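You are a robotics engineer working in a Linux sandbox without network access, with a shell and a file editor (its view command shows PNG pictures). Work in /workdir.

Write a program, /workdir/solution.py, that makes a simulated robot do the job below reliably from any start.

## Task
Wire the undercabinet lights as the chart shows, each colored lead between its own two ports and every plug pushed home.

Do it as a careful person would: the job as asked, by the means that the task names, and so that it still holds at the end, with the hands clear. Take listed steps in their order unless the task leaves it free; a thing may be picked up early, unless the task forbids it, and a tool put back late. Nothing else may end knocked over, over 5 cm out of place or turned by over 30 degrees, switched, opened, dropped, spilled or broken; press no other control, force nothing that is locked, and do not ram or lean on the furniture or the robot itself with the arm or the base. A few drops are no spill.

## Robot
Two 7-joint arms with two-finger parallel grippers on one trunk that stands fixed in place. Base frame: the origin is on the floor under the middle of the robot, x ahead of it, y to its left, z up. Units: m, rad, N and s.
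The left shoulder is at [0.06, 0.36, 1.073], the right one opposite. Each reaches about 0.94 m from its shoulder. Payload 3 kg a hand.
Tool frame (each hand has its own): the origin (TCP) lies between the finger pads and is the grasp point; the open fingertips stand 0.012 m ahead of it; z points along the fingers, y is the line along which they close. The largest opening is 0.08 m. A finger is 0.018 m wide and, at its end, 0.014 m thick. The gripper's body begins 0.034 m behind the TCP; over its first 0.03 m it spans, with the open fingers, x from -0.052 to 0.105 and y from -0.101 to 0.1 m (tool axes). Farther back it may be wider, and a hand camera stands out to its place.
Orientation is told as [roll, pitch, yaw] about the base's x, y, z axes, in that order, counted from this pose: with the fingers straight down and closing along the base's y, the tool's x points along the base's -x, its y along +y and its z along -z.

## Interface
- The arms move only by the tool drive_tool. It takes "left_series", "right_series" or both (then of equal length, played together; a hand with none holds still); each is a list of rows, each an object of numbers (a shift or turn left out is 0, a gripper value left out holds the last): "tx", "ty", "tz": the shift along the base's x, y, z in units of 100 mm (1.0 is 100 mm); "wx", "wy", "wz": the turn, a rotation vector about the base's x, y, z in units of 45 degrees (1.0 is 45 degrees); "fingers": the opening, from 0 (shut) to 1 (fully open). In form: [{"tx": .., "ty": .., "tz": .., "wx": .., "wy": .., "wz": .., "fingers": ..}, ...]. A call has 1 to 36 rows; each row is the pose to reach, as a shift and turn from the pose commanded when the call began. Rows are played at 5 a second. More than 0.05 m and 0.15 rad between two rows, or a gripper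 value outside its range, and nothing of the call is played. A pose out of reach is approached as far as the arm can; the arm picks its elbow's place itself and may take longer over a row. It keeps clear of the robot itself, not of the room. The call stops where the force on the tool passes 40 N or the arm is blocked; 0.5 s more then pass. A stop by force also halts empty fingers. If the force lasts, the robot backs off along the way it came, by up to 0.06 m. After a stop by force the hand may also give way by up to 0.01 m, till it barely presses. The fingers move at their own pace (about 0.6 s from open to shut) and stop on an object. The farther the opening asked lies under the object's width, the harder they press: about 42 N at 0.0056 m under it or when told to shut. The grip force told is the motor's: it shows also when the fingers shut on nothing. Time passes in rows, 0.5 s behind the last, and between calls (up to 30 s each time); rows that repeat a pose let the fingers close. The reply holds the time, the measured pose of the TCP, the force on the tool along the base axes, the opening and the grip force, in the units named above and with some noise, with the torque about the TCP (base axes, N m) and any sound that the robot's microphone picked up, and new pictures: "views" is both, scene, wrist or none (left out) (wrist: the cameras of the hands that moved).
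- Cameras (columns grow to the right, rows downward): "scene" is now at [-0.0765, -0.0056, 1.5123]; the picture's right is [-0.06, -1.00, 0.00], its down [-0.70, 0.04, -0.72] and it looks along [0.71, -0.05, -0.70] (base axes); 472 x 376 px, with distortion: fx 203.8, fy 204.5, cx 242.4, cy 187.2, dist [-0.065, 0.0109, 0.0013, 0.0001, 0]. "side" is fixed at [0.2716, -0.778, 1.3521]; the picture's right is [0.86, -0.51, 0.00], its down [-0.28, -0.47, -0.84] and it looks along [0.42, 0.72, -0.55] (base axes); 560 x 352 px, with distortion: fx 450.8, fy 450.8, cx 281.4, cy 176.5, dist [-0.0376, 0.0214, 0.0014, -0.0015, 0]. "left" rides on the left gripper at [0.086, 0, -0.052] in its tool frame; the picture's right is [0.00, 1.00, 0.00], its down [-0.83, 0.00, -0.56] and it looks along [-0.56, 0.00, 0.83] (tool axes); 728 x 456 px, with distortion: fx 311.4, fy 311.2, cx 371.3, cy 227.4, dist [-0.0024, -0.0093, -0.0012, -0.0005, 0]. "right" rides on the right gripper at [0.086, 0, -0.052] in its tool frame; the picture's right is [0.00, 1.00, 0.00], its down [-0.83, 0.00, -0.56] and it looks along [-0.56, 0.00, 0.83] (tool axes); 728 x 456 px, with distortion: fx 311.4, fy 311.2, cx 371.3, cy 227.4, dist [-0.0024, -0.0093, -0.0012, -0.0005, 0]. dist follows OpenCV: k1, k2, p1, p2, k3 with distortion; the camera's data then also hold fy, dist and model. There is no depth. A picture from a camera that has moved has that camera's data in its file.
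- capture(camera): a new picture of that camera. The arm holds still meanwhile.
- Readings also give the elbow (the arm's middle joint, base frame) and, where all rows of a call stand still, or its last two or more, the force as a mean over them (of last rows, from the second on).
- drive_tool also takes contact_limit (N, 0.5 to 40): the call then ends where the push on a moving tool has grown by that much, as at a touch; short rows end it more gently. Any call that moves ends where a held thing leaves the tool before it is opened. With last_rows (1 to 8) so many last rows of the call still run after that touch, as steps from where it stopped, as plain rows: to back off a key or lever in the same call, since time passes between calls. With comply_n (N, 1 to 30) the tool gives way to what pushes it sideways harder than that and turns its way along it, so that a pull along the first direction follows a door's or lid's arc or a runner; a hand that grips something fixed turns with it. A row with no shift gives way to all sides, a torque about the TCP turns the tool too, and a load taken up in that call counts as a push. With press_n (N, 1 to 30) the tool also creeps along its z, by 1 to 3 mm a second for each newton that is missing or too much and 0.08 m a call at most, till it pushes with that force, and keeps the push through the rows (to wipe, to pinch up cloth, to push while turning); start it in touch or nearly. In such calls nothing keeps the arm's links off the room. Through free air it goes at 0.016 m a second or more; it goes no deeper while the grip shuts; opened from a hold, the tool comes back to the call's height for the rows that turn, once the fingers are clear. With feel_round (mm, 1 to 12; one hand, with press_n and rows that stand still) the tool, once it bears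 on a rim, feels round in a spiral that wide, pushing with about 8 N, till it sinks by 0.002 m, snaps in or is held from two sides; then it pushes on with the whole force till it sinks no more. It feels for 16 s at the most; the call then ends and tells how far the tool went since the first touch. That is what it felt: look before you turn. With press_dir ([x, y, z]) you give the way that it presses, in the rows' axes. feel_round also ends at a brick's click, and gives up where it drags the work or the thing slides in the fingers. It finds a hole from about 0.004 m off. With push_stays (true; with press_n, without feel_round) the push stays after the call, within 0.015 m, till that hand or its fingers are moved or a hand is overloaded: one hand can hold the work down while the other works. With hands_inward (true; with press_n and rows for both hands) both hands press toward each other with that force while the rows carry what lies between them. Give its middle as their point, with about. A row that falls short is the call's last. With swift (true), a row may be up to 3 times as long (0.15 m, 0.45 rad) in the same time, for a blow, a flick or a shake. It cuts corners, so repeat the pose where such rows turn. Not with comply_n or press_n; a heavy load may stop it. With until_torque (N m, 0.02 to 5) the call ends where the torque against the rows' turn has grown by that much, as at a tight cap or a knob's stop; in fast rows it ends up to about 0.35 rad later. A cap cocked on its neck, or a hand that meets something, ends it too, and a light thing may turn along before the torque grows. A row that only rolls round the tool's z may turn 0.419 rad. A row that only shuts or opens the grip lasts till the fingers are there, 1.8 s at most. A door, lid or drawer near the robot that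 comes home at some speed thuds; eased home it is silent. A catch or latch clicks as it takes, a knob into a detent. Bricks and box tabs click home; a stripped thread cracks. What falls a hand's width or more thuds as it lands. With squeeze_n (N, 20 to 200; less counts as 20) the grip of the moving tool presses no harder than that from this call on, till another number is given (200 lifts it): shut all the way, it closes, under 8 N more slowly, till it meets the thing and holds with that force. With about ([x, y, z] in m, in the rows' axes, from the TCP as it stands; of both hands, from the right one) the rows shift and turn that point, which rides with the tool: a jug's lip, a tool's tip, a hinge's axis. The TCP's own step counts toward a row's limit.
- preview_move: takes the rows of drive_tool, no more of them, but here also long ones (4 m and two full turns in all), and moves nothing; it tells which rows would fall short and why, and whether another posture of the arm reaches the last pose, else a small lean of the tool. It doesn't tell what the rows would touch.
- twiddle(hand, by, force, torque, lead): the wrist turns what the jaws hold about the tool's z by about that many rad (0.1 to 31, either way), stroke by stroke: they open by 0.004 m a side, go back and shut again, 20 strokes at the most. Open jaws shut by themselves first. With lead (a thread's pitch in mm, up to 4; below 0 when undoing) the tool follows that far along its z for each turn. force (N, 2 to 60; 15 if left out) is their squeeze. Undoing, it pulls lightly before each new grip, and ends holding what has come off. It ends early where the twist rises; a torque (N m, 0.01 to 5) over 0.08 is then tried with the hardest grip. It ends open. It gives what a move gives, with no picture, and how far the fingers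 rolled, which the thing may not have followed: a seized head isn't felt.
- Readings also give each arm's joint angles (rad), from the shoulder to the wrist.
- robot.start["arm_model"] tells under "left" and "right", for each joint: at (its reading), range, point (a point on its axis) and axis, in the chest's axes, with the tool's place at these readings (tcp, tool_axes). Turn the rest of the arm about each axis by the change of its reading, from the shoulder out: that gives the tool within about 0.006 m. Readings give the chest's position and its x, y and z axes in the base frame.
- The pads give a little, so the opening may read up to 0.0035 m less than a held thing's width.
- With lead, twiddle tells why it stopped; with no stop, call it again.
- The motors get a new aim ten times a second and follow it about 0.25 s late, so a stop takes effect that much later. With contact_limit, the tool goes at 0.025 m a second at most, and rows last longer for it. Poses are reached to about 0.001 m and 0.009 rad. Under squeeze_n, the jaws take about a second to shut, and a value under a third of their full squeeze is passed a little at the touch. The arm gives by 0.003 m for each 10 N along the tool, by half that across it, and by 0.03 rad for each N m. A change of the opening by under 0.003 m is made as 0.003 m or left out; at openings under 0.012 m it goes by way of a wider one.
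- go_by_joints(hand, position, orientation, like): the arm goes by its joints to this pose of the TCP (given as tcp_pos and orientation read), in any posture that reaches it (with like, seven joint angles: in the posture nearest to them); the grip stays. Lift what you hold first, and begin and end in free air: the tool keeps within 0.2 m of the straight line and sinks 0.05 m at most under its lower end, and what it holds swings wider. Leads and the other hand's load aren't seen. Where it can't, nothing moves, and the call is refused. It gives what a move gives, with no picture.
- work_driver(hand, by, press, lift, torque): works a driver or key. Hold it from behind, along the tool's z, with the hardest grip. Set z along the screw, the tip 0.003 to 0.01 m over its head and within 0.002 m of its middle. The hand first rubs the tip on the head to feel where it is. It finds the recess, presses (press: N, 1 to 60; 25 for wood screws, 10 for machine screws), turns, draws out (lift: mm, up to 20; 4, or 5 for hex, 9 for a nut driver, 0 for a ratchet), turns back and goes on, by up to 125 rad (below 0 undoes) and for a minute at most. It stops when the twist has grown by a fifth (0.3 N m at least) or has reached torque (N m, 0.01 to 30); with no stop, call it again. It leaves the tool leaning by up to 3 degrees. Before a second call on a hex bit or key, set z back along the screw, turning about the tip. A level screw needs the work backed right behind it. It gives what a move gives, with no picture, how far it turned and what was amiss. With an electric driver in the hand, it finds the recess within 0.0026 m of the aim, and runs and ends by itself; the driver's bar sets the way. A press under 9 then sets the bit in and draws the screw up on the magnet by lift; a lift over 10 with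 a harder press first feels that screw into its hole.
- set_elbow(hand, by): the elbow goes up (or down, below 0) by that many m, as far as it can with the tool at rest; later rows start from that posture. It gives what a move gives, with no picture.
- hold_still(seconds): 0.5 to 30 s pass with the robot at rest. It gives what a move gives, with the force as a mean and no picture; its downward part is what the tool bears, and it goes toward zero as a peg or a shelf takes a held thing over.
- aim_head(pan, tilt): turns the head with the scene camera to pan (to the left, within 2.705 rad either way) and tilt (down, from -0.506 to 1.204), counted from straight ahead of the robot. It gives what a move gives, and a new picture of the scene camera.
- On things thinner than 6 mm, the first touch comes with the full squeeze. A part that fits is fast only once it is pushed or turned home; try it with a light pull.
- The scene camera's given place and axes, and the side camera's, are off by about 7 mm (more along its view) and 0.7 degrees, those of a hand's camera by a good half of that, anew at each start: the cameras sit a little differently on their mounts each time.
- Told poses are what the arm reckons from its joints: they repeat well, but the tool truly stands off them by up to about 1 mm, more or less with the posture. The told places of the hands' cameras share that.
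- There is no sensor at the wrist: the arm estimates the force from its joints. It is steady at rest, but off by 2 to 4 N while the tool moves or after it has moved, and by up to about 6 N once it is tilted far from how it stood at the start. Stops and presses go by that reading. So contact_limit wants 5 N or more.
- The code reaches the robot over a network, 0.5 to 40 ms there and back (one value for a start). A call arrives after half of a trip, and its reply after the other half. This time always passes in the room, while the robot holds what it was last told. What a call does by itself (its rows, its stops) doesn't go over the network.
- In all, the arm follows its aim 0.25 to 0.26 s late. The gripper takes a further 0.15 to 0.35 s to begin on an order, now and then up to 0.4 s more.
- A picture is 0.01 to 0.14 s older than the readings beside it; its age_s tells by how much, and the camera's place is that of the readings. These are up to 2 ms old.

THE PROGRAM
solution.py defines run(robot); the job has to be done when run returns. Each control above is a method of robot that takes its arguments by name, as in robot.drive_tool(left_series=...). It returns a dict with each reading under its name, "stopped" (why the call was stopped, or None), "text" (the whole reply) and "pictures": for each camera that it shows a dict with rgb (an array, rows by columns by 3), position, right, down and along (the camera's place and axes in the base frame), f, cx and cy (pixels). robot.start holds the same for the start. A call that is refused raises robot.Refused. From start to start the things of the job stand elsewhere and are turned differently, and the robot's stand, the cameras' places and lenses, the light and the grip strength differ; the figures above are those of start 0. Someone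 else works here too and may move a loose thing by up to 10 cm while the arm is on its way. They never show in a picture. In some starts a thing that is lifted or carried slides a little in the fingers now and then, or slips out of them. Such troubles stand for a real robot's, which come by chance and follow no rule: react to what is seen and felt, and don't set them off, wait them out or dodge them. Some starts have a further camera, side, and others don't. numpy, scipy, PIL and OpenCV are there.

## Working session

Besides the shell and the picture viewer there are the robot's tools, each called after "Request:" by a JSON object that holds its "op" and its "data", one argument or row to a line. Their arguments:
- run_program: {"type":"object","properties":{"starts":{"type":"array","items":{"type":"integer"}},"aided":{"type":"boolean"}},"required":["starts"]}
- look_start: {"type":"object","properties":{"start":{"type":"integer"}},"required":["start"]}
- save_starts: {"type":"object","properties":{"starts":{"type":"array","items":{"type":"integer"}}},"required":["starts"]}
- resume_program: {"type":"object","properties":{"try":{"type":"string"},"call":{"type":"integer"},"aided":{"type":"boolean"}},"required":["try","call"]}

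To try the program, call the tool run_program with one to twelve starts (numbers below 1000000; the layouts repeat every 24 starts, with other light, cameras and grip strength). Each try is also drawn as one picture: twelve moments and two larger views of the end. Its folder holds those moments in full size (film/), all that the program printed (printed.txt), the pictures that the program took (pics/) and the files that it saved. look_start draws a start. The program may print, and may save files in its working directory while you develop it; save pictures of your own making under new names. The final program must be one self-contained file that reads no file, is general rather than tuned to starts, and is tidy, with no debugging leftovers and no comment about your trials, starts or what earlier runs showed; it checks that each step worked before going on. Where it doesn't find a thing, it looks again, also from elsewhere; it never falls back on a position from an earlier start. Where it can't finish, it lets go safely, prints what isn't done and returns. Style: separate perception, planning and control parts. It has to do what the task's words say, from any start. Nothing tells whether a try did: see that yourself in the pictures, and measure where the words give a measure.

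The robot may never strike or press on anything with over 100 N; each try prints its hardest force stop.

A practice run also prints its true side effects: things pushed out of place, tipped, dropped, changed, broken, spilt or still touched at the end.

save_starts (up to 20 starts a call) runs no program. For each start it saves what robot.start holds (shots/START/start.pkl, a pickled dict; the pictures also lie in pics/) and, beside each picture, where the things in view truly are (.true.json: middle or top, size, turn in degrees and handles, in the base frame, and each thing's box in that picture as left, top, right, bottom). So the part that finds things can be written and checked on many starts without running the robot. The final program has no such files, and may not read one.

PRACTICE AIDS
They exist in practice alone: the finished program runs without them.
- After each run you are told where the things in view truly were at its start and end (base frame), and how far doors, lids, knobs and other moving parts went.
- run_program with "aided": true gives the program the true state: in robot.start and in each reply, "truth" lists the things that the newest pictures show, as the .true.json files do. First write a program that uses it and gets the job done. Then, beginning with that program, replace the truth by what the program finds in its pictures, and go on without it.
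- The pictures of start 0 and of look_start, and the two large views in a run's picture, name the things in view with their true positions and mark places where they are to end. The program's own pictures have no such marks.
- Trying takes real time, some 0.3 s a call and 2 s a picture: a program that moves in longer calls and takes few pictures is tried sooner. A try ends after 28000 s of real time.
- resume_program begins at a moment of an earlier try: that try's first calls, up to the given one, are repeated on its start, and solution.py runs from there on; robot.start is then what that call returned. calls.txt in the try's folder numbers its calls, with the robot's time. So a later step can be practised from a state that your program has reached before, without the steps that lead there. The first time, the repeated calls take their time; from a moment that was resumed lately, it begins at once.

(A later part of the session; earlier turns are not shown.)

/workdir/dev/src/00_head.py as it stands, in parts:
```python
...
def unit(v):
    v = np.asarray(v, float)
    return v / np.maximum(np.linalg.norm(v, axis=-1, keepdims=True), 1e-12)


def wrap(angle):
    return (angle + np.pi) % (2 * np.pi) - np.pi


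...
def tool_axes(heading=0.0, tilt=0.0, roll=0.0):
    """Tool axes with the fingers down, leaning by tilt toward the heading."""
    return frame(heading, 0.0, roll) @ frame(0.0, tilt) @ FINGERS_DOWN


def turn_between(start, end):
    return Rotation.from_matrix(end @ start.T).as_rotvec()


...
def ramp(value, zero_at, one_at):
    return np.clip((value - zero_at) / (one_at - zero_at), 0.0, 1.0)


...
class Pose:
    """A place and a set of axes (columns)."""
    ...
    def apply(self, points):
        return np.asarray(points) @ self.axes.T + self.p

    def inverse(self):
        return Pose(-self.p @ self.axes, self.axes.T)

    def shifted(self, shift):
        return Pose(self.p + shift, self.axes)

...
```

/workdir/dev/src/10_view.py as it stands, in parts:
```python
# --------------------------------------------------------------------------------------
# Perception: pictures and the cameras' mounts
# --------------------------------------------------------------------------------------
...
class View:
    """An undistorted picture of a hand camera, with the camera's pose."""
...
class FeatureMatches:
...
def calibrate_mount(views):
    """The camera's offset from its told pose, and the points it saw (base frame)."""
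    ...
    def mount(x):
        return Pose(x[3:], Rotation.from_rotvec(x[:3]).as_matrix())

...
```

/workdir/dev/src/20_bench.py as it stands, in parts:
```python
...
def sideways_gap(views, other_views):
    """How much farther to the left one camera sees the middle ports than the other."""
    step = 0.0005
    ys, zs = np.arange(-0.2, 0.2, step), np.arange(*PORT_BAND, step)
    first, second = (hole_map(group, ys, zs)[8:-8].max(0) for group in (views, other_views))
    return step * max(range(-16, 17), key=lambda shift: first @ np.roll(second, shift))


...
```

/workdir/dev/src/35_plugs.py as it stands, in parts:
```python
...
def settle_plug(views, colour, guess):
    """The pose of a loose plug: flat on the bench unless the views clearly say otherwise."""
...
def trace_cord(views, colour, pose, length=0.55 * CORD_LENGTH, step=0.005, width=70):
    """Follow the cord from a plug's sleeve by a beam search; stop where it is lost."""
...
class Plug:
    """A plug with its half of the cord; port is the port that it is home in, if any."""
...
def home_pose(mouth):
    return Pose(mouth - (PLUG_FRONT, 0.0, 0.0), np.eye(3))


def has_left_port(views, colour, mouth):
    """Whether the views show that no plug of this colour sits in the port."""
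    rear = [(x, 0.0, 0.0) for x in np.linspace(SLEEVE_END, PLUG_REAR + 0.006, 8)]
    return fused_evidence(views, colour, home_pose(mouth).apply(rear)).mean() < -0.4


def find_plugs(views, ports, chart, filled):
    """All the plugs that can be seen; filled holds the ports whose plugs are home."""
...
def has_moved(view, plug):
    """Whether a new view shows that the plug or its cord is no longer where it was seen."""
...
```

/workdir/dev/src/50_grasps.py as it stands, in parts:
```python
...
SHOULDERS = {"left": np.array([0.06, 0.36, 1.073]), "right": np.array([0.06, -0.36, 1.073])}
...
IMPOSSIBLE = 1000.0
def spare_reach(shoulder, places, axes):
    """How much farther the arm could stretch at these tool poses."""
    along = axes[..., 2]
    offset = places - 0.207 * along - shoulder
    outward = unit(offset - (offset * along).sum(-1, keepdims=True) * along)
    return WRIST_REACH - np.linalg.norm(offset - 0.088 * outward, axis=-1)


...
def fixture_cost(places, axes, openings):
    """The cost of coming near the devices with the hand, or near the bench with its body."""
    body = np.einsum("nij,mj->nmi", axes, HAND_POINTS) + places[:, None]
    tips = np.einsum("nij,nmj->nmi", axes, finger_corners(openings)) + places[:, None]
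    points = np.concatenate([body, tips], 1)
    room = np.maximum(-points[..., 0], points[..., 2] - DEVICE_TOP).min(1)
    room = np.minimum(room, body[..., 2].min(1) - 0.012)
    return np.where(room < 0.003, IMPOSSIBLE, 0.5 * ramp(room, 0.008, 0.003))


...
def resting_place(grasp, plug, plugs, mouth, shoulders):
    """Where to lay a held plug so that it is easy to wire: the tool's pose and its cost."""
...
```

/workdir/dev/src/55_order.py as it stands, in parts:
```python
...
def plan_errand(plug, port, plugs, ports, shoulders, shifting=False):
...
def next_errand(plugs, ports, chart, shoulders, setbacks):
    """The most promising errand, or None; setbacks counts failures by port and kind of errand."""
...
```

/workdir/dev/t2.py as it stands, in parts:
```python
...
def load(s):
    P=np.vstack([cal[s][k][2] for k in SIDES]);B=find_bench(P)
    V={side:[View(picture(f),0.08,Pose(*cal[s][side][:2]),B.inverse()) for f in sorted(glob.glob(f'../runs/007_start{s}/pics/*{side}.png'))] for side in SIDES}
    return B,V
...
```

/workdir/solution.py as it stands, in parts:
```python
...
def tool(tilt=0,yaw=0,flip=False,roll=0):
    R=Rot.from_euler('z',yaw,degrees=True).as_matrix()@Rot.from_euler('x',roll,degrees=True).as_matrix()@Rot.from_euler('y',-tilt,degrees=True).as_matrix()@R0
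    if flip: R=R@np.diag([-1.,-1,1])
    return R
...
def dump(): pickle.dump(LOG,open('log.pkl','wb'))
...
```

View /workdir/v/a.png

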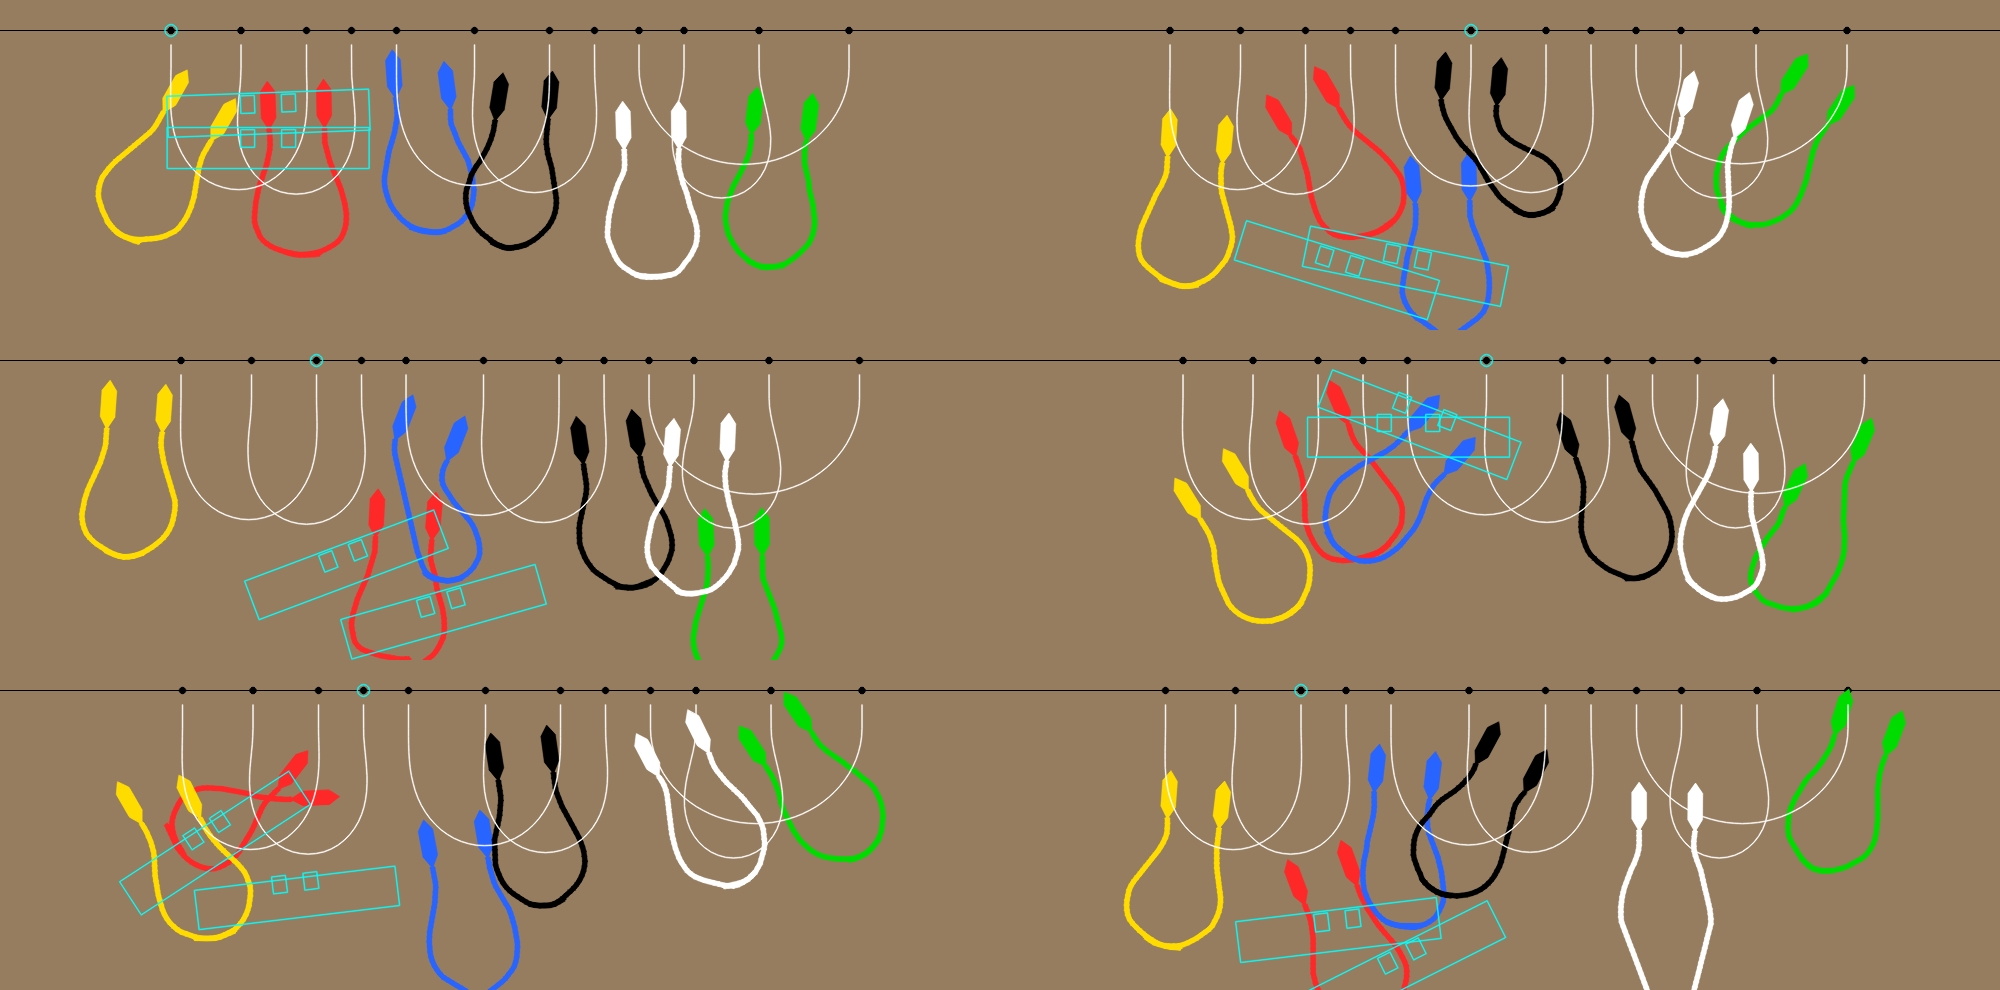

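```bash
cd /workdir/dev && python3 - <<'E'
s=open('src/50_grasps.py').read()
s=s.replace('''    return np.where(room < 0.003, IMPOSSIBLE, 0.5 * ramp(room, 0.008, 0.003))''','''    refused = (room < 0.003) | (places[:, 0] < 0.01 - BENCH_DEPTH)
    return np.where(refused, IMPOSSIBLE, 0.5 * ramp(room, 0.008, 0.003))''')
s=s.replace('"""The cost of coming near the devices with the hand, or near the bench with its body."""','"""The cost of the hand coming too near the devices, the bench top or its front edge."""')
open('src/50_grasps.py','w').write(s)
E
cat > src/70_arms.py <<'E'
# --------------------------------------------------------------------------------------
# Control: moving the arms
# --------------------------------------------------------------------------------------

FULL_OPENING = 0.08
ROWS_PER_SECOND = 5
TRAVEL, CARRY, CREEP = 0.24, 0.16, 0.025  # speeds in m/s


@dataclass(frozen=True, eq=False)
class Step:
    """Go straight to a tool pose (None: stay), with the fingers set to this opening."""

    pose: Pose | None = None
    speed: float = TRAVEL
    opening: float | None = None


class Arm:
    """One arm: its readings, its commanded pose, and its own reckoning of camera and bench."""

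    def __init__(self, side, readings):
        self.side = side
        self.sign = 1.0 if side == "left" else -1.0
        self.bench = SAME_PLACE
        self.mount = SAME_PLACE
        self.read(readings)
        self.aim = self.measured

    def read(self, readings):
        turn = Rotation.from_euler("xyz", readings[f"{self.side}_orientation"]).as_matrix()
        self.measured = Pose(np.array(readings[f"{self.side}_tcp_pos"], float), turn @ FINGERS_DOWN)
        self.opening = readings[f"{self.side}_gripper_width"]
        self.force = np.array(readings[f"{self.side}_wrist_force"], float)

    @property
    def pose(self):
        return self.bench.inverse() @ self.measured

    @property
    def shoulder(self):
        return self.bench.inverse().apply(SHOULDERS[self.side])

    def is_at(self, pose, distance, angle):
        return (np.linalg.norm(pose.p - self.pose.p) < distance
                and np.linalg.norm(turn_between(pose.axes, self.pose.axes)) < angle)

    def view(self, picture, opening=None):
        return View(picture, self.opening if opening is None else opening, self.mount, self.bench.inverse())

    def within_reach(self, pose):
        """The pose, drawn toward the shoulder as far as the arm's length asks."""
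        lack = max(0.02 - spare_reach(self.shoulder, pose.p, pose.axes), 0.0)
        return pose.shifted(1.2 * lack * unit((self.shoulder - pose.p) * (1.0, 1.0, 0.0)))

    def waypoints(self, steps):
        """One pose (base frame) and opening for each row."""
        points, start = [], self.aim
        for step in steps:
            end = start if step.pose is None else self.bench @ step.pose
            shift, turn = end.p - start.p, turn_between(start.axes, end.axes)
            count = int(np.ceil(max(np.linalg.norm(shift) * ROWS_PER_SECOND / step.speed,
                                    np.linalg.norm(turn) / 0.145, 1.0)))
            points += [(Pose(start.p + share * shift, Rotation.from_rotvec(share * turn).as_matrix() @ start.axes),
                        step.opening) for share in np.arange(1, count + 1) / count]
            start = end
        return points

    def row(self, pose, opening):
        values = np.r_[(pose.p - self.aim.p) / 0.1, turn_between(self.aim.axes, pose.axes) / (np.pi / 4)]
        row = dict(zip(("tx", "ty", "tz", "wx", "wy", "wz"), values.tolist()))
        return row if opening is None else {**row, "fingers": float(opening / FULL_OPENING)}


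class Arms:
    """Both arms, driven together."""

    def __init__(self, robot):
        self.robot = robot
        self.by_side = {side: Arm(side, robot.start) for side in SIDES}

    def __iter__(self):
        return iter(self.by_side.values())

    def other(self, arm):
        return next(other for other in self if other is not arm)

    def move(self, plans, pressing=False, look=False, **options):
        """Play each arm's steps and return the last reply; a stop ends the move."""
        paths = {arm: arm.waypoints(steps) for arm, steps in plans.items()}
        length = max(map(len, paths.values()))
        for first in range(0, length, 36):
            rows = range(first, min(first + 36, length))
            pieces = {arm: [path[min(k, len(path) - 1)] for k in rows] for arm, path in paths.items()}
            series = {f"{arm.side}_series": [arm.row(*point) for point in piece] for arm, piece in pieces.items()}
            views = {"views": "wrist"} if look and rows.stop == length else {}
            reply = self.robot.drive_tool(**series, **views, **options)
            for arm in self:
                arm.read(reply)
            for arm, piece in pieces.items():
                arm.aim = piece[-1][0]
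                strayed = not pressing and not arm.is_at(arm.bench.inverse() @ arm.aim, 0.0016, 0.025)
                if reply["stopped"] or strayed or "press_n" in options:
                    arm.aim = arm.measured
            if reply["stopped"]:
                break
        return reply

    def photograph(self, plans):
        """Move, come to rest, and return a picture from each hand that was given steps."""
        reply = self.move({arm: steps + [Step()] for arm, steps in plans.items()}, look=True)
        pictures = reply.get("pictures") or {}
        return {arm: pictures.get(arm.side) or self.robot.capture(camera=arm.side)["pictures"][arm.side]
                for arm in plans}


E
cat > src/75_hand.py <<'E'
# --------------------------------------------------------------------------------------
# Control: handling a plug
# --------------------------------------------------------------------------------------

CARRY_HEIGHT = 0.064
STAND_OFF = 0.038  # how far short of home the plug is lined up with its port
PIN_LENGTH = PIN_TIP - PLUG_FRONT
GRIP_SPREAD = np.array([0.0015, 0.001, 0.0015, 0.02, 0.05, 0.02])


class Setback(Exception):
    """A step did not work; the hand lets go and the scene is looked at afresh."""


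def backed_off(pose, distance):
    return pose.shifted(-distance * pose.axes[:, 2])


def rest_step(arm):
    """Out of the other arm's way and well above the bench."""
    shoulder = arm.shoulder
    return Step(Pose(np.array([-0.24, shoulder[1] + 0.06 * arm.sign, 0.23]), FINGERS_DOWN))


class Handling:
    """One hand's dealings with one plug."""

    def __init__(self, arms, errand):
        self.arms = arms
        self.arm = arms.by_side[errand.grasp.side]
        self.errand = errand
        self.grip = errand.grasp.grip

    def move(self, *steps, **options):
        return self.arms.move({self.arm: list(steps)}, **options)

    def look(self, *steps):
        return self.arm.view(self.arms.photograph({self.arm: list(steps)})[self.arm])

    @property
    def plug_pose(self):
        return self.arm.pose @ self.grip

    def tool_for(self, plug_pose):
        return plug_pose @ self.grip.inverse()

    def hover(self):
        """Bring the hand over the plug, the other out of its way, and return a close view."""
        grasp, other = self.errand.grasp, self.arms.other(self.arm)
        above = backed_off(grasp.tool, 0.06)
        steps = [Step(backed_off(grasp.tool, 0.11), TRAVEL, grasp.opening), Step(above), Step()]
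        self.arms.move({other: [rest_step(other)], self.arm: steps})
        if not self.arm.is_at(above, 0.005, 0.05):
            raise Setback("the hand did not get over the plug")
        return self.arm.view(self.arms.robot.capture(camera=self.arm.side)["pictures"][self.arm.side])

    def take(self, errand):
        """Come down on the plug and shut the fingers."""
        self.errand, self.grip, grasp = errand, errand.grasp.grip, errand.grasp
        steps = [Step(backed_off(grasp.tool, 0.035), CARRY, grasp.opening)]
        if not self.arm.is_at(backed_off(grasp.tool, 0.06), 0.003, 0.03) or abs(self.arm.opening - grasp.opening) > 0.003:
            steps[:0] = [Step(backed_off(grasp.tool, 0.06), CARRY, grasp.opening)] * 2
        self.move(*steps)
        self.move(Step(grasp.tool, CREEP), pressing=True, contact_limit=10.0)
        if not self.arm.is_at(grasp.tool, 0.0025, 0.04):
            raise Setback("something kept the fingers from coming down")
        plug_pose = grasp.tool @ grasp.grip
        self.move(Step(opening=0.0), pressing=True)
        self.grip = self.arm.pose.inverse() @ plug_pose
        self.grip = Pose(self.grip.p * (1.0, 0.0, 1.0) if grasp.width > 0.01 else self.grip.p, grasp.grip.axes)
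        self.check_hold()

    def check_hold(self):
        width = self.errand.grasp.width
        low, high = (width - 0.0035, width + 0.001) if width > 0.01 else (0.0008, 0.0145)
        if not low < self.arm.opening < high:
            raise Setback("the fingers do not hold the plug")

    def lifting_steps(self, height):
        """Up from where the plug is, and out from the devices if it is close to them."""
        pose = self.arm.pose
        steps = []
        if self.plug_pose.apply((PIN_TIP, 0.0, 0.0))[0] > -0.002:
            pose = pose.shifted((-0.004 - PIN_LENGTH, 0.0, 0.0))
            steps.append(Step(pose, 2 * CREEP))
        return steps + [Step(pose.shifted(max(height - self.plug_pose.p[2], 0.0) * UP), CARRY)]

    def carry_to(self, tool, height):
        """The steps that lift the plug, carry it over and lower it to this tool pose."""
        rise = max(height - (tool @ self.grip).p[2], 0.0)
        return self.lifting_steps(height) + [Step(tool.shifted(rise * UP), CARRY), Step(tool, CARRY)]

    def line_up(self, mouth):
        """Carry the plug in front of its port and see how it now sits in the fingers."""
        ahead = home_pose(mouth).shifted((-STAND_OFF, 0.0, 0.0))
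        view = self.look(*self.carry_to(self.tool_for(ahead), CARRY_HEIGHT))
        self.check_hold()
        if not self.arm.is_at(self.tool_for(ahead), 0.006, 0.06):
            raise Setback("the plug could not be carried to its port")
        return view

    def push_home(self, mouth):
        """Push the plug into the port; return whether it went home."""
        home = home_pose(mouth)

        def push(depth, limit):
            return self.move(Step(self.tool_for(home.shifted((depth, 0.0, 0.0))), CREEP),
                             pressing=True, contact_limit=limit)

        def gap():
            return home.p[0] - self.plug_pose.p[0]

        replies = [push(-0.003, 12.0)]
        if gap() > PIN_LENGTH - 0.003:
            replies.append(self.move(Step(), Step(), pressing=True, press_n=28.0, feel_round=7.0,
                                     press_dir=self.arm.bench.axes[:, 0].tolist()))
        elif not any("snap" in reply["text"] for reply in replies):
            replies.append(push(0.009, 33.0))
        return any("snap" in reply["text"] for reply in replies)

    def lay_down(self, tool):
        """Set the plug down at this tool pose and let go."""
        self.move(*self.carry_to(tool.shifted(0.012 * UP), CARRY_HEIGHT))
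        self.move(Step(tool, CREEP), pressing=True, contact_limit=8.0)
        self.let_go()

    def let_go(self):
        """Ease off any push, open the fingers a little and draw the hand up."""
        pose = self.arm.pose
        opening = max(self.arm.opening + 0.01, 0.016) if self.arm.opening < 0.0155 else self.arm.opening
        self.move(Step(pose, CARRY), Step(opening=opening), pressing=True)
        self.move(Step(backed_off(pose, max(0.11 - pose.p[2], 0.0)), CARRY))


E
cat > src/90_job.py <<'E'
# --------------------------------------------------------------------------------------
# The job
# --------------------------------------------------------------------------------------

MOST_ERRANDS = 60
# Places to look from: x, distance to the hand's own side, z, tilt and heading in degrees.
SURVEY = ((-0.08, 0.15, 0.21, -15, 0), (-0.17, 0.24, 0.19, 0, 0))
WIDER_SURVEYS = (((-0.12, 0.36, 0.22, -8, 0),), ((-0.24, 0.15, 0.22, -8, 0),),
                 ((-0.09, 0.27, 0.17, -15, 0), (-0.2, 0.15, 0.17, 0, 0)))


def lookout(arm, x, y, z, tilt, heading):
    pose = Pose(np.array([x, y, z]), tool_axes(np.radians(heading), np.radians(tilt)))
    return [Step(arm.within_reach(pose), TRAVEL, FULL_OPENING)]


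class Job:
    def __init__(self, robot):
        self.arms = Arms(robot)
        self.album = {arm: [(robot.start["pictures"][arm.side], arm.opening)] for arm in self.arms}
        self.ports = self.chart = None
        self.filled = set()
        self.setbacks = Counter()

    @property
    def shoulders(self):
        return {arm.side: arm.shoulder for arm in self.arms}

    def add_to_album(self, plans):
        for arm, picture in self.arms.photograph(plans).items():
            self.album[arm].append((picture, arm.opening))

    def album_views(self, arm):
        return [arm.view(*entry) for entry in self.album[arm]]

    def calibrate(self):
        """Work out each camera's mount and where the bench is, as each arm reckons it."""
        points = {}
        for arm in self.arms:
            arm.mount, points[arm] = calibrate_mount([View(*entry) for entry in self.album[arm]])
        shared = find_bench(np.vstack(list(points.values())))
        for arm in self.arms:
            own = find_bench(points[arm])
            arm.bench = own.shifted(own.axes[:, 1] * own.inverse().apply(shared.p)[1])
        gap = sideways_gap(*map(self.album_views, self.arms))
        for arm in self.arms:
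            arm.bench = arm.bench.shifted(arm.bench.axes[:, 1] * arm.sign * gap / 2)

    def find_bench(self):
        """Look around from high above until the bench and the row of devices are known."""
        middle = 0.6 * np.mean([arm.pose.p[1] for arm in self.arms]) - 0.03
        height = min(arm.pose.p[2] for arm in self.arms) - 0.12
        for shift in (0.0, -0.04, 0.04):
            for x, y, tilt, heading in ((0.68, -0.08, 15, 50), (0.60, 0.0, 0, 0), (0.68, 0.08, 15, -50)):
                self.add_to_album({arm: lookout(arm, x + shift, middle + y + 0.19 * arm.sign + shift, height,
                                                tilt, heading) for arm in self.arms})
            try:
                return self.calibrate()
            except Trouble as trouble:
                problem = trouble
                for arm in self.arms:
                    arm.bench = SAME_PLACE
        raise problem

    def find_ports(self):
        for x, side, z, tilt in ((-0.10, 0.19, 0.14, 25), (-0.12, 0.28, 0.14, 25), (-0.12, 0.14, 0.14, 25)):
            self.add_to_album({arm: lookout(arm, x, side * arm.sign, z, tilt, 0) for arm in self.arms})
            self.calibrate()
            try:
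                self.ports = find_ports([view for arm in self.arms for view in self.album_views(arm)], 2 * len(COLOURS))
                return
            except Trouble as trouble:
                problem = trouble
        raise problem

    def read_chart(self):
        arms = sorted(self.arms, key=lambda arm: abs(arm.shoulder[1]))
        for (x, y, z, tilt), arm in itertools.product(((-0.08, 0.0, 0.26, 40), (-0.04, 0.06, 0.28, 45),
                                                       (-0.14, -0.05, 0.26, 45)), arms):
            other = self.arms.other(arm)
            self.add_to_album({arm: lookout(arm, x, y * arm.sign, z, tilt, 0),
                               other: lookout(other, -0.18, 0.36 * other.sign, 0.22, 5, -15 * other.sign)})
            try:
                self.chart = read_chart(arm.view(*self.album[arm][-1]))
                return
            except Trouble as trouble:
                problem = trouble
        raise problem

    def look_from(self, places):
        return [arm.view(picture) for x, y, *rest in places for arm, picture in self.arms.photograph(
            {arm: lookout(arm, x, y * arm.sign, *rest) for arm in self.arms}).items()]

    def survey(self):
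        """Find the plugs and choose an errand, looking from further places while none turns up."""
        views = []
        for places in (SURVEY,) + WIDER_SURVEYS:
            views += self.look_from(places)
            self.filled = {port for port in self.filled if not has_left_port(views, self.chart[port], self.ports[port])}
            if len(self.filled) == len(self.ports):
                break
            plugs = find_plugs(views, self.ports, self.chart, self.filled)
            errand = next_errand(plugs, self.ports, self.chart, self.shoulders, self.setbacks)
            if errand:
                return errand, plugs, views
        return None, [], views

    def confirm(self, errand, plugs, views, close_view):
        """The errand and the plugs, corrected by a close view."""
        if any(has_moved(close_view, plug) for plug in plugs if plug.port is None):
            raise Setback("a lead has moved")
        colour = errand.plug.colour
        pose = settle_plug(views + [close_view], colour, errand.plug.pose)
        plug = Plug(colour, pose, trace_cord(views + [close_view], colour, pose))
        plugs = [plug if other is errand.plug else other for other in plugs]
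        side = errand.grasp.side
        better = plan_errand(plug, errand.port, plugs, self.ports, {side: self.shoulders[side]}, errand.rest is not None)
        if better.cost > errand.cost + 2.0:
            raise Setback("the plug is harder to take than it seemed")
        return better, plugs

    def carry_out(self, errand, plugs, views):
        hand = Handling(self.arms, errand)
        try:
            errand, plugs = self.confirm(errand, plugs, views, hand.hover())
            hand.take(errand)
            if errand.rest is not None:
                self.setbacks[errand.port, True] += 1
                self.setbacks[errand.port, False] //= 2
                return hand.lay_down(errand.rest)
            mouth = self.ports[errand.port]
            hand.line_up(mouth)
            if hand.push_home(mouth):
                self.filled.add(errand.port)
                return hand.let_go()
            self.setbacks[errand.port, False] += 1
            hand.lay_down(resting_place(errand.grasp, errand.plug, plugs, mouth, self.shoulders)[0])
        except Setback:
            self.setbacks[errand.port, errand.rest is not None] += 1
            hand.let_go()

    def wire(self):
        self.find_bench()
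        self.read_chart()
        self.find_ports()
        for _ in range(MOST_ERRANDS):
            errand, plugs, views = self.survey()
            if errand is None:
                break
            self.carry_out(errand, plugs, views)

    def report(self):
        missing = [f"{colour} in port {port + 1} from the left"
                   for port, colour in enumerate(self.chart) if port not in self.filled]
        return "Not done: " + ", ".join(missing) + "." if missing else "All plugs are home."


def run(robot):
    job = Job(robot)
    try:
        job.wire()
        print(job.report())
    except Trouble as trouble:
        print(f"Nothing is wired: {trouble}.")
E
cat > tail.py <<'E'


# ---- development logging ----
import pickle as _pk, time as _tm, traceback as _tb
_L=[];_N=[0];_T=[0.0];_f=open('log.txt','w');_JOB=[None];_TR=[None]
def _log(*a):
    _f.write(' '.join(str(np.round(x,4).tolist()) if isinstance(x,(np.ndarray,float)) else str(x) for x in a)+'\n');_f.flush()
class _Robot:
    def __init__(s,r): s.r=r;s.start=r.start;s.Refused=r.Refused
    def __getattr__(s,n):
        def call(**k):
            rep=getattr(s.r,n)(**k);_N[0]+=1;_T[0]=rep.get('time_s',_T[0])
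            if rep.get('truth'): _TR[0]=rep['truth']
            o={a:b for a,b in k.items() if not a.endswith('_series')}
            x=[l for l in rep['text'].split('\n') if any(w in l for w in('heard','short','felt','feel','note'))]
            sd=[a[:-7] for a in k if a.endswith('_series')]
            _log('  #%d'%_N[0],n,'t',_T[0],[(a[0],len(k[a+'_series'])) for a in sd],o or '',*[(np.array(rep[a+'_tcp_pos']).tolist(),np.round(rep[a+'_wrist_force']).tolist(),rep[a+'_gripper_width']) for a in sd if len(sd)==1],rep.get('stopped') or '',x or '')
            return rep
        return call
def _pp(p): return '%s h%.0f r%.0f'%(np.round(p.p*1000,1).tolist(),np.degrees(p.heading),np.degrees(p.rise))
def _vs(v): return dict(p=v.pose.p,axes=v.pose.axes,told=v.told,opening=v.opening,mount=(v.mount.p,v.mount.axes))
def _ps(p): return (p.colour,p.pose.p,p.pose.axes,p.cord,p.port)
def _es(e): return dict(plug=_ps(e.plug),port=e.port,side=e.grasp.side,tool=(e.grasp.tool.p,e.grasp.tool.axes),opening=e.grasp.opening,width=e.grasp.width,grip=(e.grasp.grip.p,e.grasp.grip.axes),cost=e.cost,rest=e.rest and (e.rest.p,e.rest.axes))
def _el(e): return '%s->%d %s %s cost %.2f plug %s open %.0f tilt %.0f tw %.0f grip %s'%(e.plug.colour,e.port,e.grasp.side,'WIRE' if e.rest is None else 'SHIFT '+_pp(e.rest@e.grasp.grip),e.cost,_pp(e.plug.pose),e.grasp.opening*1000,np.degrees(np.arcsin(e.grasp.grip.axes[2,0])),np.degrees(wrap((e.grasp.tool@e.grasp.grip).heading-e.plug.pose.heading)),np.round(e.grasp.grip.p*1000,1).tolist())
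def _wrap(o,n,after):
    f=o[n] if isinstance(o,dict) else getattr(o,n)
    def g(*a,**k):
        t=_tm.process_time()
        try: r=f(*a,**k)
        except (Setback,Trouble) as e:
            _log('!!',n,type(e).__name__,e);raise
        after(r,_tm.process_time()-t,*a);return r
    o.__setitem__(n,g) if isinstance(o,dict) else setattr(o,n,g)
def _rec(kind,**k):
    _L.append(dict(kind=kind,call=_N[0],t=_T[0],truth=_TR[0],**k))
def _a_view(r,t,v,pic,*a): v.told=(tuple(pic['position']),tuple(pic['along']),_N[0])
_wrap(View,'__init__',_a_view)
def _a_cal(r,t,j): _log('calibrated',t,*[(a.side,np.round(a.mount.p*1000,1).tolist(),_pp(a.bench),round(np.degrees(a.bench.heading),2)) for a in j.arms])
_wrap(Job,'calibrate',_a_cal)
def _a_ports(r,t,j):
    _log('ports',j.ports[:,1],j.ports[0,2],''.join(c[0] if c!='black' else 'k' for c in j.chart));_rec('setup',ports=j.ports,chart=j.chart,arms={a.side:(a.mount.p,a.mount.axes,a.bench.p,a.bench.axes) for a in j.arms})
_wrap(Job,'find_ports',_a_ports)
def _a_survey(r,t,j):
    e,plugs,views=r;_log('SURVEY',len(_L),'cpu %.1f'%t,'views',len(views),'plugs',len(plugs),'filled',sorted(j.filled),e and _el(e));_rec('survey',views=[_vs(v) for v in views],plugs=[_ps(p) for p in plugs],errand=e and _es(e),filled=set(j.filled),setbacks=dict(j.setbacks))
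_wrap(Job,'survey',_a_survey)
def _a_hover(r,t,h): _rec('hover',view=_vs(r))
_wrap(Handling,'hover',_a_hover)
def _a_conf(r,t,j,*a): _log(' confirm cpu %.1f'%t,_el(r[0]));_rec('confirm',errand=_es(r[0]))
_wrap(Job,'confirm',_a_conf)
_wrap(Handling,'take',lambda r,t,h,e:_rec('take',tool=(h.arm.pose.p,h.arm.pose.axes),grip=(h.grip.p,h.grip.axes)))
def _a_line(r,t,h,m): _rec('line',view=_vs(r),tool=(h.arm.pose.p,h.arm.pose.axes),grip=(h.grip.p,h.grip.axes),colour=h.errand.plug.colour,port=h.errand.port,side=h.arm.side)
_wrap(Handling,'line_up',_a_line)
def _a_push(r,t,h,m): _log(' PUSH','ok' if r else 'FAILED',_pp(h.plug_pose));_rec('push',ok=r,tool=(h.arm.pose.p,h.arm.pose.axes))
_wrap(Handling,'push_home',_a_push)
_run=run
def run(robot):
    try: _run(_Robot(robot))
    except Exception: _log(_tb.format_exc());print(_tb.format_exc()[-600:])
    _log('END',_T[0]);_pk.dump(_L,open('log.pkl','wb'))
E
cat > build.sh <<'E'
#!/bin/bash
cd /workdir
if [ "$1" = final ]; then cat dev/src/*.py > solution.py; else cat dev/src/*.py dev/tail.py $2 > solution.py; fi
python3 -m py_compile solution.py && wc -l solution.py; rm -rf __pycache__
E
chmod +x build.sh; sed -i 's/^MOST_ERRANDS = 60/MOST_ERRANDS = 16/' src/90_job.py; ./build.sh; python3 -c "
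import pickle;s=pickle.load(open('/workdir/shots/0/start.pkl','rb'));print(list(s));print(list(s['pictures']['left']))"
```

```text
1473 solution.py
['stopped', 'text', 'time_s', 'left_tcp_pos', 'left_orientation', 'left_wrist_force', 'left_wrist_torque', 'left_gripper_width', 'left_finger_force', 'left_joint angles', 'left_elbow', 'right_tcp_pos', 'right_orientation', 'right_wrist_force', 'right_wrist_torque', 'right_gripper_width', 'right_finger_force', 'right_joint angles', 'right_elbow', 'chest position', 'chest axes', 'head pan, tilt', 'pictures', 'arm_model']
['position', 'right', 'down', 'along', 'f', 'cx', 'cy', 'fy', 'dist', 'model', 'age_s', 'rgb']
```

Request:
{"op": "run_program", "data": {
  "starts": [1,4,12,13],
  "aided": true
}}

```text
start 1: the program ran to its end; ended at 393 s after 199 calls; force stops 0; side effects: none; picture: runs/008_start1/film.png
truly, at the start (base frame, m): yellow lead middle [0.644, 0.245, 0.743]; yellow plug middle [0.74, 0.22, 0.747], turned -121.0 degrees; yellow plug middle [0.711, 0.172, 0.747], turned -121.0 degrees; red lead middle [0.631, 0.096, 0.743]; red plug middle [0.725, 0.128, 0.747], turned -88.0 degrees; red plug middle [0.727, 0.072, 0.747], turned -88.0 degrees; blue lead middle [0.656, -0.032, 0.744]; blue plug middle [0.757, 0.002, 0.747], turned -87.0 degrees; blue plug middle [0.745, -0.052, 0.747], turned -82.0 degrees; black lead middle [0.641, -0.118, 0.745]; black plug middle [0.734, -0.104, 0.747], turned -100.0 degrees; black plug middle [0.736, -0.155, 0.747], turned -96.0 degrees; white lead middle [0.609, -0.256, 0.743]; white plug middle [0.704, -0.228, 0.747], turned -89.0 degrees; white plug middle [0.705, -0.284, 0.747], turned -90.0 degrees; green lead middle [0.621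, -0.377, 0.743]
truly, at the end (base frame, m): yellow lead middle [0.69, 0.11, 0.772]; yellow plug middle [0.785, 0.154, 0.774], turned -89.0 degrees; yellow plug middle [0.722, 0.139, 0.75], turned 63.0 degrees; red lead middle [0.693, 0.157, 0.757]; red plug middle [0.786, 0.224, 0.775], turned -89.0 degrees; red plug middle [0.785, 0.09, 0.775], turned -91.0 degrees; blue lead middle [0.677, -0.074, 0.764]; blue plug middle [0.786, -0.078, 0.775], turned -90.0 degrees; blue plug middle [0.744, -0.075, 0.749], turned 81.0 degrees; black lead middle [0.667, -0.131, 0.756]; black plug middle [0.721, -0.047, 0.752], turned -63.0 degrees; black plug middle [0.786, -0.154, 0.775], turned -90.0 degrees; white lead middle [0.692, -0.319, 0.759]; white plug middle [0.785, -0.288, 0.776], turned -92.0 degrees; white plug middle [0.785, -0.364, 0.776], turned -91.0 degrees; green lead middle [0.703, -0.349, 0.763]
Not done: yellow in port 4 from the left, black in port 5 from the left, blue in port 8 from the left.

start 4: the program ran to its end; ended at 347 s after 190 calls; force stops 0; side effects: none; picture: runs/008_start4/film.png
truly, at the start (base frame, m): yellow lead middle [0.601, 0.26, 0.743]; yellow plug middle [0.699, 0.276, 0.747], turned -97.0 degrees; yellow plug middle [0.692, 0.22, 0.747], turned -97.0 degrees; red lead middle [0.648, 0.094, 0.743]; red plug middle [0.716, 0.166, 0.747], turned -60.0 degrees; red plug middle [0.745, 0.117, 0.747], turned -60.0 degrees; blue lead middle [0.558, -0.002, 0.742]; blue plug middle [0.651, 0.031, 0.747], turned -87.0 degrees; blue plug middle [0.654, -0.025, 0.747], turned -87.0 degrees; black lead middle [0.669, -0.062, 0.743]; black plug middle [0.756, 0.0, 0.747], turned -96.0 degrees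; black plug middle [0.749, -0.056, 0.747], turned -96.0 degrees; white lead middle [0.634, -0.244, 0.744]; white plug middle [0.736, -0.245, 0.747], turned -106.0 degrees; white plug middle [0.715, -0.3, 0.749], turned -107.0 degrees; green lead middle [0.661, -0.324, 0.743]
truly, at the end (base frame, m): yellow lead middle [0.692, 0.148, 0.759]; yellow plug middle [0.786, 0.205, 0.775], turned -90.0 degrees; yellow plug middle [0.785, 0.094, 0.774], turned -89.0 degrees; red lead middle [0.67, 0.115, 0.747]; red plug middle [0.715, 0.135, 0.757], turned -98.0 degrees; red plug middle [0.786, 0.14, 0.775], turned -90.0 degrees; blue lead middle [0.693, -0.09, 0.755]; blue plug middle [0.785, -0.028, 0.774], turned -90.0 degrees; blue plug middle [0.786, -0.149, 0.775], turned -90.0 degrees; black lead middle [0.698, -0.104, 0.75]; black plug middle [0.757, -0.004, 0.747], turned -74.0 degrees; black plug middle [0.786, -0.104, 0.775], turned -90.0 degrees; white lead middle [0.692, -0.277, 0.757]; white plug middle [0.786, -0.239, 0.775], turned -90.0 degrees; white plug middle [0.786, -0.314, 0.775], turned -90.0 degrees; green lead middle [0.703, -0.299, 0.763]
Not done: red in port 1 from the left, black in port 5 from the left.

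start 12: the program ran to its end; ended at 395 s after 200 calls; force stops 0; side effects: none; picture: runs/008_start12/film.png
truly, at the start (base frame, m): yellow lead middle [0.594, 0.098, 0.743]; yellow plug middle [0.662, 0.17, 0.747], turned -59.0 degrees; yellow plug middle [0.69, 0.122, 0.747], turned -59.0 degrees; red lead middle [0.655, 0.009, 0.744]; red plug middle [0.727, 0.071, 0.747], turned -71.0 degrees; red plug middle [0.758, 0.02, 0.747], turned -67.0 degrees; blue lead middle [0.655, -0.019, 0.744]; blue plug middle [0.747, -0.065, 0.747], turned -131.0 degrees; blue plug middle [0.704, -0.101, 0.747], turned -130.0 degrees; black lead middle [0.641, -0.265, 0.743]; black plug middle [0.725, -0.21, 0.747], turned -72.0 degrees; black plug middle [0.742, -0.267, 0.747], turned -76.0 degrees; white lead middle [0.624, -0.36, 0.744]; white plug middle [0.738, -0.36, 0.747], turned -98.0 degrees; white plug middle [0.694, -0.391, 0.748], turned -90.0 degrees; green lead middle [0.609, -0.446, 0.744]
truly, at the end (base frame, m): yellow lead middle [0.695, 0.066, 0.759]; yellow plug middle [0.786, 0.105, 0.775], turned -90.0 degrees; yellow plug middle [0.785, -0.005, 0.776], turned -91.0 degrees; red lead middle [0.696, 0.09, 0.759]; red plug middle [0.786, 0.175, 0.775], turned -90.0 degrees; red plug middle [0.786, 0.04, 0.775], turned -90.0 degrees; blue lead middle [0.697, -0.171, 0.757]; blue plug middle [0.786, -0.128, 0.775], turned -91.0 degrees; blue plug middle [0.786, -0.248, 0.775], turned -91.0 degrees; black lead middle [0.698, -0.139, 0.757]; black plug middle [0.785, -0.05, 0.776], turned -90.0 degrees; black plug middle [0.786, -0.203, 0.775], turned -90.0 degrees; white lead middle [0.647, -0.32, 0.755]; white plug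 middle [0.658, -0.235, 0.754], turned 123.0 degrees; white plug middle [0.637, -0.252, 0.748], turned -178.0 degrees; green lead middle [0.704, -0.401, 0.757]
Not done: white in port 10 from the left, white in port 11 from the left.

start 13: the program ran to its end; ended at 12 s after 5 calls; force stops 0; side effects: none; picture: runs/008_start13/film.png
truly, at the start (base frame, m): yellow lead middle [0.606, 0.21, 0.744]; yellow plug middle [0.69, 0.279, 0.747], turned -61.0 degrees; yellow plug middle [0.695, 0.22, 0.747], turned -63.0 degrees; red lead middle [0.671, 0.182, 0.749]; red plug middle [0.721, 0.115, 0.748], turned 49.0 degrees; red plug middle [0.693, 0.093, 0.747], turned 3.0 degrees; blue lead middle [0.558, -0.063, 0.742]; blue plug middle [0.648, -0.019, 0.747], turned -80.0 degrees; blue plug middle [0.657, -0.075, 0.747], turned -80.0 degrees; black lead middle [0.644, -0.129, 0.743]; black plug middle [0.734, -0.087, 0.747], turned -83.0 degrees; black plug middle [0.742, -0.142, 0.747], turned -83.0 degrees; white lead middle [0.661, -0.306, 0.743]; white plug middle [0.735, -0.239, 0.747], turned -64.0 degrees; white plug middle [0.759, -0.29, 0.747], turned -64.0 degrees; green lead middle [0.684, -0.423, 0.743]
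truly, at the end (base frame, m): yellow lead middle [0.606, 0.21, 0.744]; yellow plug middle [0.69, 0.279, 0.747], turned -61.0 degrees; yellow plug middle [0.695, 0.22, 0.747], turned -63.0 degrees; red lead middle [0.671, 0.182, 0.749]; red plug middle [0.721, 0.115, 0.748], turned 49.0 degrees; red plug middle [0.693, 0.093, 0.747], turned 3.0 degrees; blue lead middle [0.558, -0.063, 0.742]; blue plug middle [0.648, -0.019, 0.747], turned -80.0 degrees; blue plug middle [0.657, -0.075, 0.747], turned -80.0 degrees; black lead middle [0.644, -0.129, 0.743]; black plug middle [0.734, -0.087, 0.747], turned -83.0 degrees; black plug middle [0.742, -0.142, 0.747], turned -83.0 degrees; white lead middle [0.661, -0.306, 0.743]; white plug middle [0.735, -0.239, 0.747], turned -64.0 degrees; white plug middle [0.759, -0.29, 0.747], turned -64.0 degrees; green lead middle [0.684, -0.423, 0.743]
Nothing is wired: the row of devices was not found.
```

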